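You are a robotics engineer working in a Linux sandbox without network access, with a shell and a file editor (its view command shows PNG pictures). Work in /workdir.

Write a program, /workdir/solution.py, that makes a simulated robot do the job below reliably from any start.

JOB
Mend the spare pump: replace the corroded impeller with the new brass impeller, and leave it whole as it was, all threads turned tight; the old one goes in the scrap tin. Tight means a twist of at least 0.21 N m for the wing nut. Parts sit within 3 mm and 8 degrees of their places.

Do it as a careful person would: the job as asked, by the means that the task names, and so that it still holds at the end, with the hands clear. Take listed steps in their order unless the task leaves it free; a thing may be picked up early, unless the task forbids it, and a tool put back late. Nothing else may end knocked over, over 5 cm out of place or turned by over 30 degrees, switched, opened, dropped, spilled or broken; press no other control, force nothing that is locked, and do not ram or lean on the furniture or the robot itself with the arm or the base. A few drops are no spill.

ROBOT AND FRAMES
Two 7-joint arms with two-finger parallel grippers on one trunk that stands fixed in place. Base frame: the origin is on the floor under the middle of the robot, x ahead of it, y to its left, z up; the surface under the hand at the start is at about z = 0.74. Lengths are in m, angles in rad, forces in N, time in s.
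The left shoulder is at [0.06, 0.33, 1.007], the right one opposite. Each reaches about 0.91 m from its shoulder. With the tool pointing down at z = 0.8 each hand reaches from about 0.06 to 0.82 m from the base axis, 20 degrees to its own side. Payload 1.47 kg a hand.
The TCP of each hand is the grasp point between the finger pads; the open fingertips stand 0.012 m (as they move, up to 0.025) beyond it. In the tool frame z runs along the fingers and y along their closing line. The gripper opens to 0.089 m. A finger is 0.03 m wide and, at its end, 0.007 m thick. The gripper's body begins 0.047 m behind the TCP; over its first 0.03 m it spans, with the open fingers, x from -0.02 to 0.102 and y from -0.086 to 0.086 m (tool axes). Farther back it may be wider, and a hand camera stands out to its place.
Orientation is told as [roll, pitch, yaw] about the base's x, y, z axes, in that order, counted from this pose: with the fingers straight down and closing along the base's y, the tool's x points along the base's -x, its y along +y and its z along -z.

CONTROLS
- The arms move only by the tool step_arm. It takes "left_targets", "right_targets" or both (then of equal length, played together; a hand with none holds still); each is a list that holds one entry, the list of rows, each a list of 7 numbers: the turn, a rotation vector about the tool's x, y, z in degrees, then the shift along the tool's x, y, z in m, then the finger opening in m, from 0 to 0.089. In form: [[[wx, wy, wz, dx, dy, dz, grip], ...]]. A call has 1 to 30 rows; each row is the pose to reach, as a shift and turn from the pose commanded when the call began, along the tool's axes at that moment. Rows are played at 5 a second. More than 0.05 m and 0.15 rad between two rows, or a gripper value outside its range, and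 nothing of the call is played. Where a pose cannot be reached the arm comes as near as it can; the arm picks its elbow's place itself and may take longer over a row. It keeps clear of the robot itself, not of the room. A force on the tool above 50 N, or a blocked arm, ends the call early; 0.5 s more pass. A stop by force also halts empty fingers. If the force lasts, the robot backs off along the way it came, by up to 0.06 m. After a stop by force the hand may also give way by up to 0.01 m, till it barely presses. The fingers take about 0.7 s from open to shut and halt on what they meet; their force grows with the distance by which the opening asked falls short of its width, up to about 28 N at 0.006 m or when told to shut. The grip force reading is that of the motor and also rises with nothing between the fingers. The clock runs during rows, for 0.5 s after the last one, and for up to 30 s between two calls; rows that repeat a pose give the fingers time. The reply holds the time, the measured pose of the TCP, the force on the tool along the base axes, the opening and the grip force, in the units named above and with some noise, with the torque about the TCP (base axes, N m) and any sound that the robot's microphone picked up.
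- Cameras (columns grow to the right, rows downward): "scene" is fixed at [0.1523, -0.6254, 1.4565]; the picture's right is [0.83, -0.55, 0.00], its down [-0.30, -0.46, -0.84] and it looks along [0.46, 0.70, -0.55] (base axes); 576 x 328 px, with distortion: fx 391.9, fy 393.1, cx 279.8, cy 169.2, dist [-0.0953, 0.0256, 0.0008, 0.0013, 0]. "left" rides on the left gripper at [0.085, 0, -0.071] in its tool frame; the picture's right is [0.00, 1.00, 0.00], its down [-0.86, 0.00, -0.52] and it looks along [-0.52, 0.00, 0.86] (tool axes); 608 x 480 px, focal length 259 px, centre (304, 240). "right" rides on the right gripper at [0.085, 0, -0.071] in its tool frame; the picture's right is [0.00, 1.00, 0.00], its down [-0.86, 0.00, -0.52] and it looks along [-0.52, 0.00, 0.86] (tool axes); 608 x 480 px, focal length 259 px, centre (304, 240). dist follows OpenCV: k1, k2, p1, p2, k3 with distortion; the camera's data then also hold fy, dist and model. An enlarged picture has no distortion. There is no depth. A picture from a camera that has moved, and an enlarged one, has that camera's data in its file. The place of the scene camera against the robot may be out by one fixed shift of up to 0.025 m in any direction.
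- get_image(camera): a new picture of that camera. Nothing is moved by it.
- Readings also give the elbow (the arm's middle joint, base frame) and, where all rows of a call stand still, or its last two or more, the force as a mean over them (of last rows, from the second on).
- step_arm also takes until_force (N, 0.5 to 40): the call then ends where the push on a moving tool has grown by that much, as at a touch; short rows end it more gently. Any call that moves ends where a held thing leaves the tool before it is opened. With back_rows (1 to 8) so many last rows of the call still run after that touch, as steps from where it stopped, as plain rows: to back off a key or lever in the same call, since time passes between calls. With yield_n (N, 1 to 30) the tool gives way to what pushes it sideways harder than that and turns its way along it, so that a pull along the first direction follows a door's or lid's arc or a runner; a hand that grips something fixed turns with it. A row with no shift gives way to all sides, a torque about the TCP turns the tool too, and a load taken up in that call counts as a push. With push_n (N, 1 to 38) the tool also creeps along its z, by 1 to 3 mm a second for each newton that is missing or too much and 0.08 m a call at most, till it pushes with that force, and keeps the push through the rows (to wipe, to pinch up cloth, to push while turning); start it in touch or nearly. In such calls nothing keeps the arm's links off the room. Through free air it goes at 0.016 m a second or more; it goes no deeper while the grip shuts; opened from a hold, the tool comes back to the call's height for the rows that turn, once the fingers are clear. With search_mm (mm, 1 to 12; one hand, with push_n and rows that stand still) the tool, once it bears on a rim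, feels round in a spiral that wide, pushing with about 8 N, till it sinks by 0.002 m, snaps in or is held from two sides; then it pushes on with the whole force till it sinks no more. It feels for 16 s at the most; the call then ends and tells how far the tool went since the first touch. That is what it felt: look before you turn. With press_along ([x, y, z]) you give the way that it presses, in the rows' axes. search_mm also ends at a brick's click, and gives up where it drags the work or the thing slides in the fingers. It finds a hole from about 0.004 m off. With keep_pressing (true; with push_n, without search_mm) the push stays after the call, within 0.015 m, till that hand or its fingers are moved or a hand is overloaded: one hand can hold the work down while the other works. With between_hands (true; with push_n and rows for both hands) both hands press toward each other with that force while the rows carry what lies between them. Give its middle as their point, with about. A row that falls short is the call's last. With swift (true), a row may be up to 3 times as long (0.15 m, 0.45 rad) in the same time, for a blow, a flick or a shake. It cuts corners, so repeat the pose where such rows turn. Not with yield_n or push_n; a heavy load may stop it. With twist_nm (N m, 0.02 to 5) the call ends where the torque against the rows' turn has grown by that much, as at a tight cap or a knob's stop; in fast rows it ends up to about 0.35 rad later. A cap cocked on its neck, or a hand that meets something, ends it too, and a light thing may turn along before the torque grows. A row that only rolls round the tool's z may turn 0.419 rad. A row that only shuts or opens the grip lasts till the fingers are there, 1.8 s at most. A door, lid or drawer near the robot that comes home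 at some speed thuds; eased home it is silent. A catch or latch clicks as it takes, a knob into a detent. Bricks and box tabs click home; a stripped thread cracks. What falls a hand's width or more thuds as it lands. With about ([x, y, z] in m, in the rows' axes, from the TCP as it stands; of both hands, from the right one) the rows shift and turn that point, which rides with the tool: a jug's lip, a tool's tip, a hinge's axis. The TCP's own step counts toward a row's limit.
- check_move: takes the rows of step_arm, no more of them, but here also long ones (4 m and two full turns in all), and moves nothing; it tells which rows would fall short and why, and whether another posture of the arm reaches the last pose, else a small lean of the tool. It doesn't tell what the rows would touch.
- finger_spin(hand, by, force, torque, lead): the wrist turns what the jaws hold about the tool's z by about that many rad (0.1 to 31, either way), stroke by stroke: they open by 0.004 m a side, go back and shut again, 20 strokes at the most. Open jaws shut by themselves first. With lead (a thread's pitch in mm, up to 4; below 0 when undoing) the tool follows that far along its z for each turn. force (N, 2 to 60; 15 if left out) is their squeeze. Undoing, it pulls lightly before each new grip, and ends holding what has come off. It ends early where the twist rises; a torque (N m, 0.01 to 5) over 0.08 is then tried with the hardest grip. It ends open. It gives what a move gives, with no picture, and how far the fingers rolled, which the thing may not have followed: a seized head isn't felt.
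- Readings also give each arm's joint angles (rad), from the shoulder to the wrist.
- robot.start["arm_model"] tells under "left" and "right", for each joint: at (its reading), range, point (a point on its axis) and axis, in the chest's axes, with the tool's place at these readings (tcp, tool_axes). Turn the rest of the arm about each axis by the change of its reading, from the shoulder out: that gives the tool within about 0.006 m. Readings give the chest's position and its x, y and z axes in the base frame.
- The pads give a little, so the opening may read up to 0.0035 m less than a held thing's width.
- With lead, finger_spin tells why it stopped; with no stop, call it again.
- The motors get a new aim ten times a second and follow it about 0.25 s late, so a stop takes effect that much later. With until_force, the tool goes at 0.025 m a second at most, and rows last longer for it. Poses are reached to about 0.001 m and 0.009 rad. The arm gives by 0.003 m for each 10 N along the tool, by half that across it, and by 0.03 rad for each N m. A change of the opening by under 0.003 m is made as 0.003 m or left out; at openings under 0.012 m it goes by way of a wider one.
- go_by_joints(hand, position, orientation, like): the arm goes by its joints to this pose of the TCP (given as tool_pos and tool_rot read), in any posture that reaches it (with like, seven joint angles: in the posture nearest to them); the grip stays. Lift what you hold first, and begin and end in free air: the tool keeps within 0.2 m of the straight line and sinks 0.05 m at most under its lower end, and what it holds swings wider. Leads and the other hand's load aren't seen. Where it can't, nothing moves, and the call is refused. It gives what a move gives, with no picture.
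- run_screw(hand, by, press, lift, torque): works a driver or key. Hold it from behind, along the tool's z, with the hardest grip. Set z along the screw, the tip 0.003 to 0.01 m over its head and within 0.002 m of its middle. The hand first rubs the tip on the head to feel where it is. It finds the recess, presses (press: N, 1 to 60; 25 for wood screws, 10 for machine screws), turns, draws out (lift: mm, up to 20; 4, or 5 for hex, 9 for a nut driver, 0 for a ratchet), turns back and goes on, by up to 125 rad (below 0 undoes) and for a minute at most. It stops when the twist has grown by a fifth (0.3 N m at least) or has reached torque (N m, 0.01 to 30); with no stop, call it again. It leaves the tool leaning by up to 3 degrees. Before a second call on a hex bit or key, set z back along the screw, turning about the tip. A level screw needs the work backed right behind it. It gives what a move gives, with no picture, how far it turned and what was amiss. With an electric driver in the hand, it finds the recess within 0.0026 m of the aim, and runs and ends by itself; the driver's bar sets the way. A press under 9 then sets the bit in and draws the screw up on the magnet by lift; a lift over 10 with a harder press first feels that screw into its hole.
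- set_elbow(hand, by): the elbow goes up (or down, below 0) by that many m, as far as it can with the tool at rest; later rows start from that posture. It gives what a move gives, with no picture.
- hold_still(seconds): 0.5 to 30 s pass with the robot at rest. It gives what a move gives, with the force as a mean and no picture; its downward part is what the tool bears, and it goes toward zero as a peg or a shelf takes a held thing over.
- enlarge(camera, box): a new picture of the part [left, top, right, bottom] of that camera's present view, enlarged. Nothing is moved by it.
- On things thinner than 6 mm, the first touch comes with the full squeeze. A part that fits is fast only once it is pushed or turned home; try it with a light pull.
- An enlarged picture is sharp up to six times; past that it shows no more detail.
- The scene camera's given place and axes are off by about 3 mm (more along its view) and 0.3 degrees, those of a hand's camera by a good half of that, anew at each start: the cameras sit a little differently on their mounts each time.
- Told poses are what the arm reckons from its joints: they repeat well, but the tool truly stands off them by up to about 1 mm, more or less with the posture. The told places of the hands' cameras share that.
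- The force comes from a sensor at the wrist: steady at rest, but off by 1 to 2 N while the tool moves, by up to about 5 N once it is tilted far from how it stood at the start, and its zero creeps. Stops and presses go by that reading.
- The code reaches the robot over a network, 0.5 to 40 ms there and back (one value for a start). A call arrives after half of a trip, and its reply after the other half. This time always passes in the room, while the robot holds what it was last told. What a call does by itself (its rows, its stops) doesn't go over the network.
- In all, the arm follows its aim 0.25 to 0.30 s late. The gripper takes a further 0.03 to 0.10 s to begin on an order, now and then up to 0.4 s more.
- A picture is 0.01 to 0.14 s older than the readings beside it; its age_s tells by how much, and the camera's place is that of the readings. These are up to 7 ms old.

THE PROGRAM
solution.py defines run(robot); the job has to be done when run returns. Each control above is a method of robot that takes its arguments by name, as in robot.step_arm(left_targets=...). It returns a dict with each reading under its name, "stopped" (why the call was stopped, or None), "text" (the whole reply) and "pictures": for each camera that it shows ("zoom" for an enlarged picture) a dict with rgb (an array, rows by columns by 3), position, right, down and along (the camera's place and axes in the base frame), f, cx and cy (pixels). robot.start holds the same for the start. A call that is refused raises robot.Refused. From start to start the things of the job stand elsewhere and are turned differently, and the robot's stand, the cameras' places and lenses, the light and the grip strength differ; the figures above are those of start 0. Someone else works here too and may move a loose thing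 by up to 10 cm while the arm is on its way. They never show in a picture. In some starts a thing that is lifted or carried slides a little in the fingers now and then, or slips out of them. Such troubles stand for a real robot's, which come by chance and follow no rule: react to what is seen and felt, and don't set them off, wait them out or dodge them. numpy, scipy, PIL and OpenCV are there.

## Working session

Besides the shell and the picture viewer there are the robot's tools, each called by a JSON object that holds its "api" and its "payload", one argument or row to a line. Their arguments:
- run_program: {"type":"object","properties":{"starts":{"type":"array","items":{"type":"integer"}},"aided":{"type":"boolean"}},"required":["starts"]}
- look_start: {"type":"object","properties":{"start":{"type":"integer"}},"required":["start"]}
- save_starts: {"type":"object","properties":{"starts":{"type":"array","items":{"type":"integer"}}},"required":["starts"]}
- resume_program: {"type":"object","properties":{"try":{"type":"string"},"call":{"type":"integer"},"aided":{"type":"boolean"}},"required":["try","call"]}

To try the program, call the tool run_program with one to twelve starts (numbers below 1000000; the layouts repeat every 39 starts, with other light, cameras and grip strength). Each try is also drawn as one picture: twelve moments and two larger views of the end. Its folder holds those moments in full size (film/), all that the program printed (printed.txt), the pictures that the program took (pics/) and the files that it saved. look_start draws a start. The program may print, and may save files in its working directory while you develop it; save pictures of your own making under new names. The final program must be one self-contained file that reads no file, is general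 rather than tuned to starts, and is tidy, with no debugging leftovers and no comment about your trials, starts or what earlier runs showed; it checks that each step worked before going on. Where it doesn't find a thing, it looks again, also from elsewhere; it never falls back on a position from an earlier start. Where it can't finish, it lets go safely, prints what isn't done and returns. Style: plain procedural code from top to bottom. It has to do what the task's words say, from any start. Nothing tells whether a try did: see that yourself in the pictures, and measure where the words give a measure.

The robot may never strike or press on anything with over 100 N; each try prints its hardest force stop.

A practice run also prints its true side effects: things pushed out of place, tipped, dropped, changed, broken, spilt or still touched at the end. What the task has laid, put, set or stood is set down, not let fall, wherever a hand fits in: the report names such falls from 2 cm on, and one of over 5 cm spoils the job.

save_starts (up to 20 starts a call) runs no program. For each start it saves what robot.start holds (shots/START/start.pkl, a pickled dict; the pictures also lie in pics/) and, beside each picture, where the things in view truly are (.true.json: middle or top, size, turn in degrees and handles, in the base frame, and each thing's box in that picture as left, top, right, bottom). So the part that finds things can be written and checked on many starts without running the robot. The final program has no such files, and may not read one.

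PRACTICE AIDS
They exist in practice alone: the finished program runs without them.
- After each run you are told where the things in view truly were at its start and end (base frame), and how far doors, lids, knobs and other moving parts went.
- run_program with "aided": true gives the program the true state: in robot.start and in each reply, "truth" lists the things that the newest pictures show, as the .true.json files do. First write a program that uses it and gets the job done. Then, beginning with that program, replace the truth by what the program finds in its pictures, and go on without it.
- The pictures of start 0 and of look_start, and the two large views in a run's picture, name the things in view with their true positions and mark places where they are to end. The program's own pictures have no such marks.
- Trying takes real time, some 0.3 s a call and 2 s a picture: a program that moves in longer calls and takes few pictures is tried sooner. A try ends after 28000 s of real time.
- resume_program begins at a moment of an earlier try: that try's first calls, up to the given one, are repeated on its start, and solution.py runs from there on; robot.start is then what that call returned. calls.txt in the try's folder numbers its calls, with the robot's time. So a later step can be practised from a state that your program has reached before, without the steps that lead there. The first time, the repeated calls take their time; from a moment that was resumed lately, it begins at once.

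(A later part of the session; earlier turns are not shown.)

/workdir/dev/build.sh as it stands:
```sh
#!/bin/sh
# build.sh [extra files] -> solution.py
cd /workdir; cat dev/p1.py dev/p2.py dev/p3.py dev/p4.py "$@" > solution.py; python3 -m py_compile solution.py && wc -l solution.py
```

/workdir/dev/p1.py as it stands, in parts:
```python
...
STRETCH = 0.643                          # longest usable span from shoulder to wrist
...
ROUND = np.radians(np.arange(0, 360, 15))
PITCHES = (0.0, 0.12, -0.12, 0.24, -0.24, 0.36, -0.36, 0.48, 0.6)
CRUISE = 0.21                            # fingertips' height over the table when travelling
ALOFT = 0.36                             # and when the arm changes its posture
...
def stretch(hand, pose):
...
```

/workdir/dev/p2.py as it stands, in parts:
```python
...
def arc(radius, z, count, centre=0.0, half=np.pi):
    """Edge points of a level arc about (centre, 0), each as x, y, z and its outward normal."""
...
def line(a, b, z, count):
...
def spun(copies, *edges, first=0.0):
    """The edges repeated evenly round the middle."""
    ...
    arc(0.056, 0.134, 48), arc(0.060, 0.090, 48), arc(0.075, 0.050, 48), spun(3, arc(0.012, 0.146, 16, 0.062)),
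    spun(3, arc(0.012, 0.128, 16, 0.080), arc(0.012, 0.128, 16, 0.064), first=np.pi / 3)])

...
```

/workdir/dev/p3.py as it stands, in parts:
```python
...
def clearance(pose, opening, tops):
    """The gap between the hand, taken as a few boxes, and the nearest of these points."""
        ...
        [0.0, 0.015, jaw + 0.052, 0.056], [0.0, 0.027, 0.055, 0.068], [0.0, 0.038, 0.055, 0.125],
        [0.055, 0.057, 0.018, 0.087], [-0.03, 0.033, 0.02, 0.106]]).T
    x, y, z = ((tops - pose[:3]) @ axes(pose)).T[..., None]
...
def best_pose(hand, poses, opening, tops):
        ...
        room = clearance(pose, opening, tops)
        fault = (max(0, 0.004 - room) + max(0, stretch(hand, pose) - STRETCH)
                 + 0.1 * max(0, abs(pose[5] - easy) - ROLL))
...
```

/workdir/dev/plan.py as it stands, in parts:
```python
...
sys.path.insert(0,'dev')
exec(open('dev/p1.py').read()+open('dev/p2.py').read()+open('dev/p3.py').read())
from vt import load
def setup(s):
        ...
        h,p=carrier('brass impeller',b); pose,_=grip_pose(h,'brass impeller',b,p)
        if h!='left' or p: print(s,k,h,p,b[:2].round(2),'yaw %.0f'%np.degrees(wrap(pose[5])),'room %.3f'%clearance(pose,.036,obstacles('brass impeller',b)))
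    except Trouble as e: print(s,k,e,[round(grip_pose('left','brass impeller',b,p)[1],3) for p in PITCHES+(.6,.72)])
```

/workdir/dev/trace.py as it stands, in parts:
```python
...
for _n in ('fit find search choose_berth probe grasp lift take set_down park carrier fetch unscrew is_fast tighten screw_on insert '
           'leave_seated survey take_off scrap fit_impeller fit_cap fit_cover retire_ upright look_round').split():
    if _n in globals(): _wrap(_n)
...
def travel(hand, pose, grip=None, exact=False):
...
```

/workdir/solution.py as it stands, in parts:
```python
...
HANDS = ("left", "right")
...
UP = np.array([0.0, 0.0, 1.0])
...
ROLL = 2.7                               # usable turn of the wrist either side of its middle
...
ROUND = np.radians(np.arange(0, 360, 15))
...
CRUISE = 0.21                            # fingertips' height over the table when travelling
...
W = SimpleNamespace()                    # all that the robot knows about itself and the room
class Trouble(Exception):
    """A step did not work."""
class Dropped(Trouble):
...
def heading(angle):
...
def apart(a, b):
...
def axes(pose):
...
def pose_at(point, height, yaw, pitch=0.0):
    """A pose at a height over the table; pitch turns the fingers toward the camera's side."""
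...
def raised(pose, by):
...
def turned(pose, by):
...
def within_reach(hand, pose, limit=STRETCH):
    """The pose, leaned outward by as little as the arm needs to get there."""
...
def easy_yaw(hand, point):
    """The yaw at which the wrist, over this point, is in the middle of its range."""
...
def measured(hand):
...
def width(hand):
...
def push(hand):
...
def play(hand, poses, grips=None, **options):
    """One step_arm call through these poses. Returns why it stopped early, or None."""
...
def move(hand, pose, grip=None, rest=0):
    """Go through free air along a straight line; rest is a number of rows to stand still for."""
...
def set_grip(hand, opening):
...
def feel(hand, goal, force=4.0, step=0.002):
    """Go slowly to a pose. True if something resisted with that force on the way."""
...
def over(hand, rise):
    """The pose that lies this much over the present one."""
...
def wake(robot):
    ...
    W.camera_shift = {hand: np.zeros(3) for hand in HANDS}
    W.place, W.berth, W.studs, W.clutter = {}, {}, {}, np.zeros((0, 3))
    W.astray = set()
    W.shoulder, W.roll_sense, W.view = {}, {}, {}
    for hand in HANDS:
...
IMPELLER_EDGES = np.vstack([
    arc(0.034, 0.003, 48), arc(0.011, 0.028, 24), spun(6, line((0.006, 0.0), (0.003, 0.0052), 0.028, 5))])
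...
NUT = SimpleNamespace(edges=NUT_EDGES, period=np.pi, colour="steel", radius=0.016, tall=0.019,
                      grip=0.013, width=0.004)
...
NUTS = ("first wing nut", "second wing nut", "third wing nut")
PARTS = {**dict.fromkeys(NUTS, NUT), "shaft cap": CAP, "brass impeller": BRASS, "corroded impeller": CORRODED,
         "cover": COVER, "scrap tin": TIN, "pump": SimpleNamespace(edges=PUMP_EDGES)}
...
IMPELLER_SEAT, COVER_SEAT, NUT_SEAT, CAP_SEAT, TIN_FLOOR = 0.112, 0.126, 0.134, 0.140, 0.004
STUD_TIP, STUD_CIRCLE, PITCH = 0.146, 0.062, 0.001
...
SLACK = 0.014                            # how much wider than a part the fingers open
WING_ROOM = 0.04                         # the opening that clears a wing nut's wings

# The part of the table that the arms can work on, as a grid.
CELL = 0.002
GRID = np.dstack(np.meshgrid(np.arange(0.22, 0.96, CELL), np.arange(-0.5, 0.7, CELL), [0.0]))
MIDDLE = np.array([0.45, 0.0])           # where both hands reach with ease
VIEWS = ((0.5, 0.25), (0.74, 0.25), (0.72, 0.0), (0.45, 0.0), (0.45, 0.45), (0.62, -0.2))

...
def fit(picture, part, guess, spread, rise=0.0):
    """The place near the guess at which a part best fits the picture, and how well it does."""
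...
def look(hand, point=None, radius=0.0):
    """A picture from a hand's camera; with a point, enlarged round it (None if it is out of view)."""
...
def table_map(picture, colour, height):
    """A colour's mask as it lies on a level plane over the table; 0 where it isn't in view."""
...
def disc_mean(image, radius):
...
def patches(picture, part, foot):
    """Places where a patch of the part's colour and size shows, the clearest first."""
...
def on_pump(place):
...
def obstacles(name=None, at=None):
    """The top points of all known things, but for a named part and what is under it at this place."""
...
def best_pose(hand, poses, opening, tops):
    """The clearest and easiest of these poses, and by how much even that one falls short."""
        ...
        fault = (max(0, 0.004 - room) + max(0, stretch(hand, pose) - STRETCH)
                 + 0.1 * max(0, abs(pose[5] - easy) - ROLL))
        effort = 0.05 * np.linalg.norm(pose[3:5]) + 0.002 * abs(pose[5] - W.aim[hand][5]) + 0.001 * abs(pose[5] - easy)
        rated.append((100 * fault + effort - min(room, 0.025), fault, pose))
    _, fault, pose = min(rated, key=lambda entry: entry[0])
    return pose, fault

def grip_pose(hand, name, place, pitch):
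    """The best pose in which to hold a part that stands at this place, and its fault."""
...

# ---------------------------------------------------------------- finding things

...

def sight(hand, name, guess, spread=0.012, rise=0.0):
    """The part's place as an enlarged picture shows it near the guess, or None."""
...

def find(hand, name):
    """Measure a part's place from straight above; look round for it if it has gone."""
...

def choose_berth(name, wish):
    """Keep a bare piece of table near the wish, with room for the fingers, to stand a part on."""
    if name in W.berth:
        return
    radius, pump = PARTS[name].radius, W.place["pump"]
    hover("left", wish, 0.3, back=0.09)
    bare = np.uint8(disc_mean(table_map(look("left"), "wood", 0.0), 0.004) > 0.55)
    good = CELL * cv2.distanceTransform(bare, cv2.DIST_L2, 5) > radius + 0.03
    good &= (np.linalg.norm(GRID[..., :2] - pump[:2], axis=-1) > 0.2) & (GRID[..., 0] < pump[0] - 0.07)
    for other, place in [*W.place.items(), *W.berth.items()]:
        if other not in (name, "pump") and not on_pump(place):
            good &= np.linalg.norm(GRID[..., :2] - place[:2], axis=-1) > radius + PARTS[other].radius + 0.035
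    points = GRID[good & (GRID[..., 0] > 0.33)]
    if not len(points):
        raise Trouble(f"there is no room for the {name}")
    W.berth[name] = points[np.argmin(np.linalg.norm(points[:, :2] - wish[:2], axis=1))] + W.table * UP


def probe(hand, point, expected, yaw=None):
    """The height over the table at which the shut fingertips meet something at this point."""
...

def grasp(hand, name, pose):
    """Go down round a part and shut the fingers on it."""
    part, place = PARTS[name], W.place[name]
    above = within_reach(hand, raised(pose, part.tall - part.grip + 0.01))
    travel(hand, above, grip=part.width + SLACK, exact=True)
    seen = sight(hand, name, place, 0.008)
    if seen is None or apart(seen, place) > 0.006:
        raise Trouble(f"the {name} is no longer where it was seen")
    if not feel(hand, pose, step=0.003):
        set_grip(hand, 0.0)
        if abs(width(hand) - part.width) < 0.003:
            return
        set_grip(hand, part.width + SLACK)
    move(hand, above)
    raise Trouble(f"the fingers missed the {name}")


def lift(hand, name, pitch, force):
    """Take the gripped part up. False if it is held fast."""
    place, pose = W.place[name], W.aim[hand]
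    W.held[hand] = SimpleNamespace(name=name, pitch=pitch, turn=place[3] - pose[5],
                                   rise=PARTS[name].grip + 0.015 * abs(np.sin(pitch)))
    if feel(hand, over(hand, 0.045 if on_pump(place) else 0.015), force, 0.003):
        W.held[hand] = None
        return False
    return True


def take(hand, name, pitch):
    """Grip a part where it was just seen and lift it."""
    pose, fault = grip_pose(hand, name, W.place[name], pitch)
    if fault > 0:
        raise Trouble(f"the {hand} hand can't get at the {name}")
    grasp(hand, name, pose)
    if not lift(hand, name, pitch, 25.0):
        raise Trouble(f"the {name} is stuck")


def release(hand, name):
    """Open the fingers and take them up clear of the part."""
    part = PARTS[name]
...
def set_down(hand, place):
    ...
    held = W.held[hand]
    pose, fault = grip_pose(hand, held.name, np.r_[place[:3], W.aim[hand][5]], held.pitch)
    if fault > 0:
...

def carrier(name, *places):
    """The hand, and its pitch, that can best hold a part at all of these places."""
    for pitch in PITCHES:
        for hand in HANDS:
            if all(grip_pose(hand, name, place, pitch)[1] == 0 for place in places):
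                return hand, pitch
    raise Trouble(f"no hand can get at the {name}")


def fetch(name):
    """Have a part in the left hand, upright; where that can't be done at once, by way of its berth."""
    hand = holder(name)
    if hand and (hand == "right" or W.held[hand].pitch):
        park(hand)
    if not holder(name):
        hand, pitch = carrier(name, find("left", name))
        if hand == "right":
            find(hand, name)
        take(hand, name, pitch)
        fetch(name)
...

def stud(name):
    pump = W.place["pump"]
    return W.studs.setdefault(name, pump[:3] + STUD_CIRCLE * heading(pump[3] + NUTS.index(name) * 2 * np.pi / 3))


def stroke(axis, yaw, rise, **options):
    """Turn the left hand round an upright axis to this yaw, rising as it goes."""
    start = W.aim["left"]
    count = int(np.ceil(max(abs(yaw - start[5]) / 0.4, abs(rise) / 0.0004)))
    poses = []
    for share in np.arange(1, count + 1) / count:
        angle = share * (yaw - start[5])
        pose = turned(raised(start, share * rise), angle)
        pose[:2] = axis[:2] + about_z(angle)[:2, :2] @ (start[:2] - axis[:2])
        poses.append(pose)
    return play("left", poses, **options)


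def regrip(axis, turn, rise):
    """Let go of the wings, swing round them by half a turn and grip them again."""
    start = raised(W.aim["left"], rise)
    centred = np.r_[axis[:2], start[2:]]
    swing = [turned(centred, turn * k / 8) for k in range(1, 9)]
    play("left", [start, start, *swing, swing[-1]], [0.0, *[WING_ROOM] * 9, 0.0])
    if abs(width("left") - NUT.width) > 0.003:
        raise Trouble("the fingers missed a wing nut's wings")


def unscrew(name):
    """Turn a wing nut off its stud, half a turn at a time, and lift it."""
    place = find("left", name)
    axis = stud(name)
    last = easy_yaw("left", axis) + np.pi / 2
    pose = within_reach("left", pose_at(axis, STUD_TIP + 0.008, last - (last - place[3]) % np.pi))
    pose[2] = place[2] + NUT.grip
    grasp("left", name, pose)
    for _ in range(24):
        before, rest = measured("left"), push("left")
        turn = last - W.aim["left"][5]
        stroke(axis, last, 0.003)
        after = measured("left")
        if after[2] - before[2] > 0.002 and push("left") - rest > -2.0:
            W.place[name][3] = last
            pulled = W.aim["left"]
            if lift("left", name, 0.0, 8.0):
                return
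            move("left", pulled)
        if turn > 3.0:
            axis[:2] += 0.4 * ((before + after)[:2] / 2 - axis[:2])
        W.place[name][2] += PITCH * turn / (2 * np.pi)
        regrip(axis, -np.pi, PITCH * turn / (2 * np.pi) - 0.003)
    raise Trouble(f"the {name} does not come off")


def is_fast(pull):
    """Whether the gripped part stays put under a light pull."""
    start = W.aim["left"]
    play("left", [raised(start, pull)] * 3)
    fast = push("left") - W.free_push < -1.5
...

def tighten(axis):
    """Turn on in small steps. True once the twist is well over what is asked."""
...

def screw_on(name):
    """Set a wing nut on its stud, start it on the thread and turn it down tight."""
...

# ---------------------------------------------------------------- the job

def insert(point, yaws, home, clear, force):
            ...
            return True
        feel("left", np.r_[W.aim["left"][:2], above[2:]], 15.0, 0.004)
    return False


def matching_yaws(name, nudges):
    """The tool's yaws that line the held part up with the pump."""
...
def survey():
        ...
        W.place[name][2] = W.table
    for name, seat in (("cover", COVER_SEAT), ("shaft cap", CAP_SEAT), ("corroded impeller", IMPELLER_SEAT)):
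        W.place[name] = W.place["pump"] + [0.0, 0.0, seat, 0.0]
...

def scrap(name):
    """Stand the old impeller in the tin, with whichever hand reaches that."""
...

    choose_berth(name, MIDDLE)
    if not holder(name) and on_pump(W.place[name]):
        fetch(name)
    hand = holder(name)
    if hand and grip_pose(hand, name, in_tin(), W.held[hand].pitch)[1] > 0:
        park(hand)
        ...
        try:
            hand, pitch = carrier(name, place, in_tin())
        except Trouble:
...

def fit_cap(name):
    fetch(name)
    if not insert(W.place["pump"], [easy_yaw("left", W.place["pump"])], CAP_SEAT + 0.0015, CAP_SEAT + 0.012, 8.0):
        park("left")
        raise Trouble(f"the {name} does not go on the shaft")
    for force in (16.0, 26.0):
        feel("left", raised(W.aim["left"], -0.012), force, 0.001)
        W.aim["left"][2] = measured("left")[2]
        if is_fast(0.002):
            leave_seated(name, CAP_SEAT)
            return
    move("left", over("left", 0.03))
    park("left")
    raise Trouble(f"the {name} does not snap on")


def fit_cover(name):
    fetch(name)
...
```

```bash
cd /workdir && python3 - <<'E'
def sub(f,a,b,n=1):
    s=open(f).read(); assert s.count(a)==n,(f,a,s.count(a)); open(f,'w').write(s.replace(a,b))
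def block(f,start,end,new):
    s=open(f).read(); a=s.index(start); b=s.index(end,a); open(f,'w').write(s[:a]+new+s[b:])
p1,p2,p3,p4=['dev/p%d.py'%i for i in (1,2,3,4)]
sub(p1,'PITCHES = (0.0, 0.12, -0.12, 0.24, -0.24, 0.36, -0.36, 0.48, 0.6)\n','')
sub(p1,"    W.astray = set()\n","    W.astray, W.blocked = set(), []\n")
sub(p1,"W.place, W.berth, W.studs, W.clutter =","W.place, W.berth, W.seat, W.clutter =")
sub(p2,'''# The part of the table''','''# Ways to hold a part: the hand's pitch, and how far the part is from the middle of the pads.
# Only the first is fit for putting a part in; the others serve to get it out of a tight spot.
HOLDS = [(pitch, offset) for pitch in (0.0, 0.12, -0.12, 0.24, -0.24, 0.36, -0.36, 0.48, 0.6)
         for offset in (0.0, -0.008, 0.008)]
SQUARE = HOLDS[0]

# The part of the table''')
block(p3,'def grip_pose(','# ---------------------------------------------------------------- finding','''def grip_pose(hand, name, place, hold):
    """The best pose in which to hold a part that stands at this place, and its fault."""
    part, (pitch, offset) = PARTS[name], hold
    yaws = W.aim[hand][5] + ROUND
    if part is NUT or (part.edges is IMPELLER_EDGES and hold == SQUARE):
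        yaws = place[3] + np.arange(0.0, 6.0, part.period)
    level = place[2] - W.table + part.grip + 0.015 * abs(np.sin(pitch))
    poses = [pose_at(place[:3] + offset * heading(yaw), level, yaw, pitch) for yaw in yaws]
    return best_pose(hand, poses, part.width + SLACK, obstacles(name, place))


''')
sub(p3,'''                 + 0.1 * max(0, abs(pose[5] - easy) - ROLL))
''','''                 + 0.1 * max(0, abs(pose[5] - easy) - ROLL)
                 + 0.01 * any(apart(pose, other) < 0.005 and np.allclose(axes(pose), axes(other), atol=0.2)
                              for other in W.blocked))
''')
block(p3,'def sight(','def find(','''def sight(hand, name, guess, spread=0.012, rise=0.0, least=0.27):
    """The part's place as an enlarged picture shows it near the guess, or None."""
    part = PARTS[name]
    picture = look(hand, guess[:3] + part.tall / 2 * UP, part.radius + spread)
    if picture is None:
        return None
    place, score = fit(picture, part, guess, spread, rise)
    return place if score > least else None


def spot(hand, name, picture, foot=0.0, rise=0.0):
    """The part's place if it shows in this picture at about this height, or None."""
    part, last = PARTS[name], W.place.get(name)
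    guesses = [guess for guess in patches(picture, part, foot)
               if not any(apart(guess, place) < 0.01 for other, place in W.place.items()
                          if other != name and not holder(other) and not on_pump(place) and other != "pump")]
    if last is not None:
        guesses = sorted((guess + [0, 0, 0, last[3]] for guess in guesses), key=lambda guess: apart(guess, last))
    for guess in guesses[:4]:
        if rise and apart(guess, W.place["pump"]) > 0.09:
            break
        place = sight(hand, name, guess, 0.008 + 0.3 * part.radius, rise)
        if place is not None:
            return place
    return None


def search(hand, name, foot=0.0):
    """Look for a part from here, on the pump too, and then from all over the table."""
    if name in W.seat and apart(W.place[name], W.place["pump"]) < 0.13:
        place = spot(hand, name, look(hand), W.seat[name][2] - W.table + 0.01, 0.012)
        if place is not None:
            return place
    for view in (None, *VIEWS):
        if view is not None:
            hand = "left" if view[1] > -0.1 else "right"
            hover(hand, view, 0.3, back=0.04)
        place = spot(hand, name, look(hand), foot)
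        if place is not None:
            return place
    raise Trouble(f"the {name} is nowhere to be seen")


''')
block(p3,'def choose_berth(','def probe(','''def choose_berth(name, wish):
    """Keep a bare piece of table near the wish, with room for the fingers, to stand a part on."""
    radius, pump = PARTS[name].radius, W.place["pump"]
    for view in (wish, *VIEWS[::2]):
        hover("left", view, 0.3, back=0.09)
        bare = np.uint8(disc_mean(table_map(look("left"), "wood", 0.0), 0.004) > 0.55)
        good = CELL * cv2.distanceTransform(bare, cv2.DIST_L2, 5) > radius + 0.03
        good &= (np.linalg.norm(GRID[..., :2] - pump[:2], axis=-1) > 0.2) & (GRID[..., 0] < pump[0] - 0.05)
        for other, place in [*W.place.items(), *W.berth.items()]:
            if other not in (name, "pump") and not on_pump(place):
                good &= np.linalg.norm(GRID[..., :2] - place[:2], axis=-1) > radius + PARTS[other].radius + 0.035
        points = GRID[good & (GRID[..., 0] > 0.33)]
        if len(points):
            W.berth[name] = points[np.argmin(np.linalg.norm(points[:, :2] - wish[:2], axis=1))] + W.table * UP
            return
    raise Trouble(f"there is no room for the {name}")


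''')
block(p3,'def grasp(','def release(','''def grasp(hand, name, pose):
    """Go down round a part and shut the fingers on it."""
    part, place = PARTS[name], W.place[name]
    above = within_reach(hand, raised(pose, part.tall - part.grip + 0.01))
    travel(hand, above, grip=part.width + SLACK, exact=True)
    seen = sight(hand, name, place, 0.008, least=0.18)
    if seen is None or apart(seen, place) > 0.006:
        raise Trouble(f"the {name} is no longer where it was seen")
    if feel(hand, pose, step=0.003):
        W.blocked.append(pose)
    else:
        set_grip(hand, 0.0)
        if -0.004 < width(hand) - part.width < 0.003:
            W.blocked.clear()
            return
        set_grip(hand, part.width + SLACK)
    move(hand, above)
    raise Trouble(f"the fingers missed the {name}")


def lift(hand, name, hold, force):
    """Take the gripped part up. False if it is held fast."""
    place, pose = W.place[name], W.aim[hand]
    W.held[hand] = SimpleNamespace(name=name, hold=hold, turn=place[3] - pose[5], rise=PARTS[name].grip)
    if feel(hand, over(hand, 0.045 if on_pump(place) else 0.015), force, 0.003):
        W.held[hand] = None
        return False
    return True


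def take(hand, name, hold):
    """Grip a part where it was just seen and lift it."""
    pose, fault = grip_pose(hand, name, W.place[name], hold)
    if fault > 0:
        raise Trouble(f"the {hand} hand can't get at the {name}")
    grasp(hand, name, pose)
    if not lift(hand, name, hold, 25.0):
        raise Trouble(f"the {name} is stuck")


''')
sub(p3,"np.r_[place[:3], W.aim[hand][5]], held.pitch)","np.r_[place[:3], W.aim[hand][5]], held.hold)")
block(p3,'def carrier(','def fetch(','''def carrier(name, *places):
    """The hand, and its way of holding a part, that serves best at all of these places."""
    for hold in HOLDS:
        for hand in HANDS:
            if all(grip_pose(hand, name, place, hold)[1] == 0 for place in places):
                return hand, hold
    W.blocked.clear()
    raise Trouble(f"no hand can get at the {name}")


''')
sub(p3,'W.held[hand].pitch):','W.held[hand].hold != SQUARE):')
sub(p3,'hand, pitch = carrier(name, find','hand, hold = carrier(name, find')
sub(p3,'        take(hand, name, pitch)','        take(hand, name, hold)')

block(p4,'def stud(','def stroke(','')
block(p4,'def regrip(','def tighten(','''def regrip(axis, turn, rise):
    """Let go of the wings, swing round them by half a turn and grip them again."""
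    start = W.aim["left"]
    centred = np.r_[axis[:2], start[2] + rise, start[3:]]
    swing = [turned(centred, turn * k / 8) for k in range(1, 9)]
    play("left", [raised(start, rise), centred, *swing, swing[-1]], [0.0, *[WING_ROOM] * 9, 0.0])
    if abs(width("left") - NUT.width) > 0.003:
        raise Trouble("the fingers missed a wing nut's wings")


def grip_wings(name, yaw):
    """Grip a wing nut on its stud, with the hand within half a turn short of this yaw."""
    place = find("left", name)
    pose = within_reach("left", pose_at(W.seat[name], STUD_TIP + 0.008, yaw - (yaw - place[3]) % np.pi))
    pose[2] = place[2] + NUT.grip
    grasp("left", name, pose)


def on_stud(name):
    return not holder(name) and on_pump(W.place[name]) and apart(W.place[name], W.seat[name]) < 0.005


def unscrew(name):
    """Turn a wing nut off its stud, half a turn at a time, and lift it."""
    axis = W.seat[name]
    last = easy_yaw("left", axis) + np.pi / 2
    grip_wings(name, last)
    for _ in range(24):
        before, rest = measured("left"), push("left")
        turn = last - W.aim["left"][5]
        stroke(axis, last, 0.003)
        after = measured("left")
        if after[2] - before[2] > 0.002 and push("left") - rest > -2.0:
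            W.place[name][3] = last
            pulled = W.aim["left"]
            if lift("left", name, SQUARE, 8.0):
                return
            move("left", pulled)
        if turn > 3.0:
            axis[:2] += 0.4 * ((before + after)[:2] / 2 - axis[:2])
        W.place[name][2] += PITCH * turn / (2 * np.pi)
        regrip(axis, -np.pi, PITCH * turn / (2 * np.pi) - 0.003)
    raise Trouble(f"the {name} does not come off")


def is_fast(pull):
    """Whether the gripped part stays put under a light pull."""
    start = raised(W.aim["left"], measured("left")[2] - W.aim["left"][2])
    play("left", [raised(start, pull)] * 3)
    fast = push("left") - W.free_push < -1.5
    play("left", [start])
    return fast


''')
sub(p4,'def tighten(axis):','def tighten():')
block(p4,'def screw_on(','# ---------------------------------------------------------------- the job','''def start_thread(name, first):
    """Set a wing nut on its stud at this yaw, and turn it till it holds."""
    axis = W.seat[name]
    fetch(name)
    if insert(axis, [first], NUT_SEAT + 0.006, STUD_TIP, 6.0):
        for _ in range(4):
            stroke(axis, first - np.pi, -0.0015)
            if is_fast(0.0035):
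                W.held["left"] = None
                W.place[name] = axis + [0.0, 0.0, 0.0055, 0.0]
                return
            stroke(axis, first, 0.0015)
        move("left", over("left", 0.03))
    park("left")
    raise Trouble(f"the {name} does not take the thread")


def screw_on(name):
    """Put a wing nut on its stud and turn it down tight."""
    axis = W.seat[name]
    first = easy_yaw("left", axis) + np.pi / 2
    if on_stud(name):
        grip_wings(name, first)
    else:
        start_thread(name, first)
    place = W.place[name]
    for _ in range(24):
        if W.aim["left"][5] < first - 2.4:
            regrip(axis, np.pi, place[2] + NUT.grip - W.aim["left"][2])
        start = W.aim["left"][5]
        stopped = stroke(axis, first - np.pi, -0.001, twist_nm=0.12)
        place[2] = max(place[2] - PITCH * (start - W.aim["left"][5]) / (2 * np.pi), axis[2])
        if stopped and tighten():
            release("left", name)
            if probe("left", axis, NUT_SEAT + NUT.tall) > NUT_SEAT + NUT.tall + 0.002:
                take_off(name)
                raise Trouble(f"the {name} jammed before it was down")
            return
    raise Trouble(f"the {name} does not come tight")


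''')
sub(p4,'''        feel("left", np.r_[W.aim["left"][:2], above[2:]], 15.0, 0.004)
''','''        feel("left", np.r_[W.aim["left"][:2], above[2] + 0.015, W.aim["left"][3:]], 15.0, 0.004)
''')
sub(p4,'''def matching_yaws(''','''def check_hold(name):
    """Bring the held part over the pump and see whether it has slid or turned in the fingers."""
    held, pump = W.held["left"], W.place["pump"]
    travel("left", within_reach("left", pose_at(pump, CRUISE, matching_yaws(name, [0.0])[0])))
    pose = measured("left")
    seen = sight("left", name, np.r_[pose[:2], pose[2] - held.rise - 0.002, pose[5] + held.turn], 0.003, 0.005)
    if seen is None or pose[2] - seen[2] > held.rise + 0.003:
        park("left")
        raise Trouble(f"the {name} has slid in the fingers")
    held.turn = seen[3] - pose[5]


def matching_yaws(''')
block(p4,'''    for name, seat in (("cover"''','def scrap(','''    pump = W.place["pump"]
    for name, seat in (("cover", COVER_SEAT), ("shaft cap", CAP_SEAT), ("corroded impeller", IMPELLER_SEAT)):
        W.seat[name] = pump + [0.0, 0.0, seat, 0.0]
    for k, name in enumerate(NUTS):
        W.seat[name] = pump + [*STUD_CIRCLE * heading(pump[3] + k * 2 * np.pi / 3)[:2], NUT_SEAT, 0.0]
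    W.place.update({name: seat.copy() for name, seat in W.seat.items()})
    W.seat["brass impeller"] = W.seat["corroded impeller"]
    choose_berth("cover", pump[:2] + BESIDE)


def take_off(name):
    """Take a part off the pump and stand it on the table."""
    if not holder(name):
        choose_berth(name, W.place["pump"][:2] + BESIDE)
    if name in NUTS and on_stud(name):
        unscrew(name)
    fetch(name)
    park("left")


''')
sub(p2,'VIEWS = (','BESIDE = np.array([-0.17, 0.14])         # from the pump to where its parts wait\nVIEWS = (')
sub(p4,'''    choose_berth(name, MIDDLE)
    if not holder(name) and on_pump''','''    if not holder(name):
        choose_berth(name, MIDDLE)
    if not holder(name) and on_pump''')
sub(p4,'in_tin(), W.held[hand].pitch)','in_tin(), W.held[hand].hold)')
sub(p4,'hand, pitch = carrier(name, place, in_tin())','hand, hold = carrier(name, place, in_tin())')
sub(p4,'        take(hand, name, pitch)','        take(hand, name, hold)')
sub(p4,'''    choose_berth(name, MIDDLE)
    fetch(name)
    if not insert(W.place["pump"], matching_yaws(name, (0.0, 0.17, -0.17, 0.35, -0.35, 0.52)),
                  IMPELLER_SEAT, CAP_SEAT + 0.012, 10.0):''','''    if not holder(name):
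        choose_berth(name, MIDDLE)
    fetch(name)
    check_hold(name)
    if not insert(W.place["pump"], matching_yaws(name, (0.0, 0.1, -0.1)), IMPELLER_SEAT, CAP_SEAT + 0.012, 10.0):''')
block(p4,'def fit_cap(','def fit_cover(','''def fit_cap(name):
    fetch(name)
    if insert(W.place["pump"], [easy_yaw("left", W.place["pump"])], CAP_SEAT + 0.0015, CAP_SEAT + 0.012, 8.0):
        for force in (16.0, 26.0):
            feel("left", raised(W.aim["left"], -0.025), force, 0.001)
            if is_fast(0.003):
                leave_seated(name, CAP_SEAT)
                return
        move("left", over("left", 0.04))
    park("left")
    raise Trouble(f"the {name} does not snap on")


''')
sub(p4,'''    fetch(name)
    if not insert(W.place["pump"], matching_yaws(name, (0.0, 0.025''','''    fetch(name)
    check_hold(name)
    if not insert(W.place["pump"], matching_yaws(name, (0.0, 0.025''')
sub(p1,"    W.astray, W.blocked","    W.free_push = W.free_twist = 0.0\n    W.astray, W.blocked")
sub('dev/trace.py',"retire_ upright look_round","check_hold start_thread unfold recover rescue turn_up")
E
python3 dev/plan.py; dev/build.sh dev/trace.py; grep -n "stud(\|\.pitch\|PITCHES" solution.py
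```

```text
0 True left (0.0, 0.0) [ 0.51 -0.03] yaw 22 room 0.097
1 False right (0.0, -0.008) [ 0.72 -0.03] yaw 0 room 0.041
2 True left (0.0, 0.0) [0.47 0.24] yaw -15 room 0.026
3 True left (0.0, -0.008) [0.5  0.14] yaw 45 room 0.012
4 False left (0.0, 0.0) [ 0.64 -0.04] yaw -1 room 0.035
5 False right (0.0, 0.0) [ 0.72 -0.09] yaw -11 room 0.072
6 True left (0.0, 0.0) [0.47 0.06] yaw 2 room 0.067
7 True right (0.12, 0.0) [ 0.76 -0.06] yaw -150 room 0.054
8 False left (0.0, 0.0) [0.46 0.24] yaw 26 room 0.034
9 False left (0.0, 0.0) [ 0.62 -0.  ] yaw 147 room 0.020
10 False left (0.0, 0.0) [0.6  0.02] yaw 11 room 0.033
11 True left (-0.12, 0.0) [0.57 0.23] yaw 15 room 0.008
12 False left (0.0, 0.0) [0.6  0.41] yaw -44 room 0.019
13 True left (0.0, 0.0) [0.48 0.1 ] yaw 0 room 0.069
14 False left (0.0, 0.0) [ 0.51 -0.07] yaw -87 room 0.059
15 False left (0.0, 0.0) [ 0.49 -0.12] yaw 6 room 0.102
16 True left (0.0, 0.0) [0.5  0.08] yaw 13 room 0.046
17 False left (0.0, 0.0) [0.63 0.  ] yaw -10 room 0.014
18 False left (0.0, 0.0) [0.65 0.21] yaw 127 room 0.023
19 False left (0.0, 0.0) [0.47 0.16] yaw -8 room 0.026
20 True left (0.0, 0.0) [ 0.48 -0.12] yaw 43 room 0.072
21 False left (0.0, 0.0) [0.49 0.06] yaw 13 room 0.043
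22 False left (0.0, 0.0) [ 0.53 -0.  ] yaw 11 room 0.062
23 True left (0.12, 0.008) [0.75 0.16] yaw 75 room 0.005
24 False left (0.0, 0.0) [ 0.45 -0.1 ] yaw 42 room 0.035
25 False left (0.0, 0.0) [0.43 0.13] yaw 31 room 0.041
26 False right (0.0, 0.0) [ 0.71 -0.05] yaw 2 room 0.028
27 False left (0.0, 0.0) [0.46 0.06] yaw 33 room 0.082
28 False left (0.0, 0.0) [0.48 0.09] yaw 31 room 0.031
29 False left (0.0, 0.0) [ 0.64 -0.08] yaw -14 room 0.043
30 False left (0.0, 0.0) [0.44 0.05] yaw 19 room 0.066
31 True right (0.0, 0.0) [ 0.71 -0.08] yaw -8 room 0.037
32 False left (0.0, 0.0) [0.7  0.01] yaw 147 room 0.023
33 False left (0.0, 0.0) [ 0.45 -0.  ] yaw 2 room 0.103
34 False left (0.0, 0.0) [ 0.37 -0.02] yaw -2 room 0.134
35 False left (0.0, 0.0) [0.62 0.04] yaw -3 room 0.044
36 False right (0.0, 0.0) [ 0.69 -0.03] yaw -116 room 0.055
1125 solution.py
765:def on_stud(name):
834:    if on_stud(name):
952:    if name in NUTS and on_stud(name):Traceback (most recent call last):
  File "/workdir/dev/plan.py", line 24, in <module>
    h,p=carrier('brass impeller',b); pose,_=grip_pose(h,'brass impeller',b,p)
        ~~~~~~~^^^^^^^^^^^^^^^^^^^^
  File "<string>", line 716, in carrier
Trouble: no hand can get at the brass impeller

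During handling of the above exception, another exception occurred:

Traceback (most recent call last):
  File "/workdir/dev/plan.py", line 26, in <module>
    except Trouble as e: print(s,k,e,[round(grip_pose('left','brass impeller',b,p)[1],3) for p in PITCHES+(.6,.72)])
                                                                                                  ^^^^^^^
NameError: name 'PITCHES' is not defined. Did you mean: 'PITCH'?
```

```bash
cd /workdir && cat > /tmp/q.py <<'E'
exec(open('dev/plan.py').read().split("if __name__")[0])
setup(37); b=W.place['brass impeller']; cl=W.clutter; W.clutter=cl[:0]; pu=obstacles('brass impeller',b); print(W.place['pump'],b)
for p,o,z in ((0,.008,0),(0,-.008,0),(0,.008,.006),(0,.011,.006),(-.06,0,0),(-.06,0,0.006)):
    print(p,o,z,' '.join('%d:%.0f/%.0f'%(y,1000*clearance(q,.036,pu),1000*(STRETCH-stretch('left',q))) for y in range(105,256,15) for q in [pose_at(b[:3]+o*heading(np.radians(y)),.012+z+.015*abs(np.sin(p)),np.radians(y),p)]))
E
python3 /tmp/q.py
```

```text
[0.63       0.25       0.74       3.14159265] [ 0.763       0.244       0.74       -1.30899694]
0 0.008 0 105:-16/13 120:-14/15 135:-5/17 150:-10/18 165:-10/18 180:-10/18 195:-10/18 210:-3/17 225:-12/15 240:-15/13 255:-14/11
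0 -0.008 0 105:-9/7 120:1/6 135:1/4 150:-7/3 165:-10/2 180:-10/2 195:-10/3 210:0/4 225:2/5 240:-7/7 255:-13/9
0 0.008 0.006 105:-16/13 120:-14/15 135:-5/16 150:-4/18 165:-4/18 180:-4/18 195:-4/18 210:-3/17 225:-12/15 240:-15/13 255:-14/11
0 0.011 0.006 105:-17/14 120:-17/17 135:-8/19 150:-4/20 165:-4/21 180:-4/21 195:-4/20 210:-6/19 225:-15/17 240:-16/14 255:-14/12
-0.06 0 0 105:-10/4 120:0/0 135:1/-3 150:-7/-5 165:-6/-6 180:-6/-6 195:-6/-5 210:0/-3 225:1/0 240:-7/4 255:-13/8
-0.06 0 0.006 105:-10/4 120:-0/0 135:1/-3 150:-1/-5 165:-0/-6 180:-0/-6 195:-1/-5 210:0/-3 225:1/-0 240:-7/4 255:-13/8
```

```bash
cd /workdir && python3 - <<'E'
def sub(f,a,b,n=1):
    s=open(f).read(); assert s.count(a)==n,(f,a,s.count(a)); open(f,'w').write(s.replace(a,b))
sub('dev/p2.py','''    spun(3, arc(0.012, 0.128, 16, 0.080), arc(0.012, 0.128, 16, 0.064), first=np.pi / 3)])''','''    spun(3, *[line((0.092, y), (0.056, y), z, 12) for y, z in ((-0.011, 0.119), (0.0, 0.128), (0.011, 0.119))],
         first=np.pi / 3)])''')
sub('dev/p3.py','[-0.03, 0.033, 0.02, 0.106]','[-0.03, 0.033, 0.015, 0.107]')
sub('dev/plan.py',"if h!='left' or p:","if h!='left' or any(p):")
sub('dev/plan.py',"for p in PITCHES+(.6,.72)]","for p in HOLDS]")
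E
python3 dev/plan.py; dev/build.sh dev/trace.py
```

```text
1 False right (0.0, -0.008) [ 0.72 -0.03] yaw 0 room 0.041
3 True left (0.0, -0.008) [0.5  0.14] yaw 45 room 0.017
5 False right (0.0, 0.0) [ 0.72 -0.09] yaw -11 room 0.072
7 True right (0.12, 0.0) [ 0.76 -0.06] yaw -150 room 0.054
11 True left (-0.12, 0.0) [0.57 0.23] yaw 15 room 0.008
23 True left (0.12, 0.008) [0.75 0.16] yaw 75 room 0.005
26 False right (0.0, 0.0) [ 0.71 -0.05] yaw 2 room 0.028
31 True right (0.0, 0.0) [ 0.71 -0.08] yaw -8 room 0.037
36 False right (0.0, 0.0) [ 0.69 -0.03] yaw -116 room 0.055
37 True no hand can get at the brass impeller [np.float64(0.013), np.float64(0.001), np.float64(0.004), np.float64(0.008), np.float64(0.008), np.float64(0.01), np.float64(0.011), np.float64(0.01), np.float64(0.01), np.float64(0.012), np.float64(0.012), np.float64(0.006), np.float64(0.012), np.float64(0.006), np.float64(0.014), np.float64(0.008), np.float64(0.013), np.float64(0.004), np.float64(0.008), np.float64(0.005), np.float64(0.013), np.float64(0.002), np.float64(0.007), np.float64(0.003), np.float64(0.003), np.float64(0.004), np.float64(0.003)]
1126 solution.py
```

```bash
cd /workdir && sed -i 's/max(0, 0.004 - room)/max(0, 0.002 - room)/' dev/p3.py && python3 dev/plan.py; dev/build.sh dev/trace.py
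```

```text
1 False right (0.0, -0.008) [ 0.72 -0.03] yaw 0 room 0.041
5 False right (0.0, 0.0) [ 0.72 -0.09] yaw -11 room 0.072
7 True right (0.12, 0.0) [ 0.76 -0.06] yaw -150 room 0.054
11 True left (0.0, -0.008) [0.57 0.23] yaw -0 room 0.002
23 True left (0.12, 0.008) [0.75 0.16] yaw 75 room 0.005
26 False right (0.0, 0.0) [ 0.71 -0.05] yaw 2 room 0.028
31 True right (0.0, 0.0) [ 0.71 -0.08] yaw -8 room 0.037
36 False right (0.0, 0.0) [ 0.69 -0.03] yaw -116 room 0.055
37 True left (0.0, -0.008) [0.76 0.24] yaw 135 room 0.003
1126 solution.py
```

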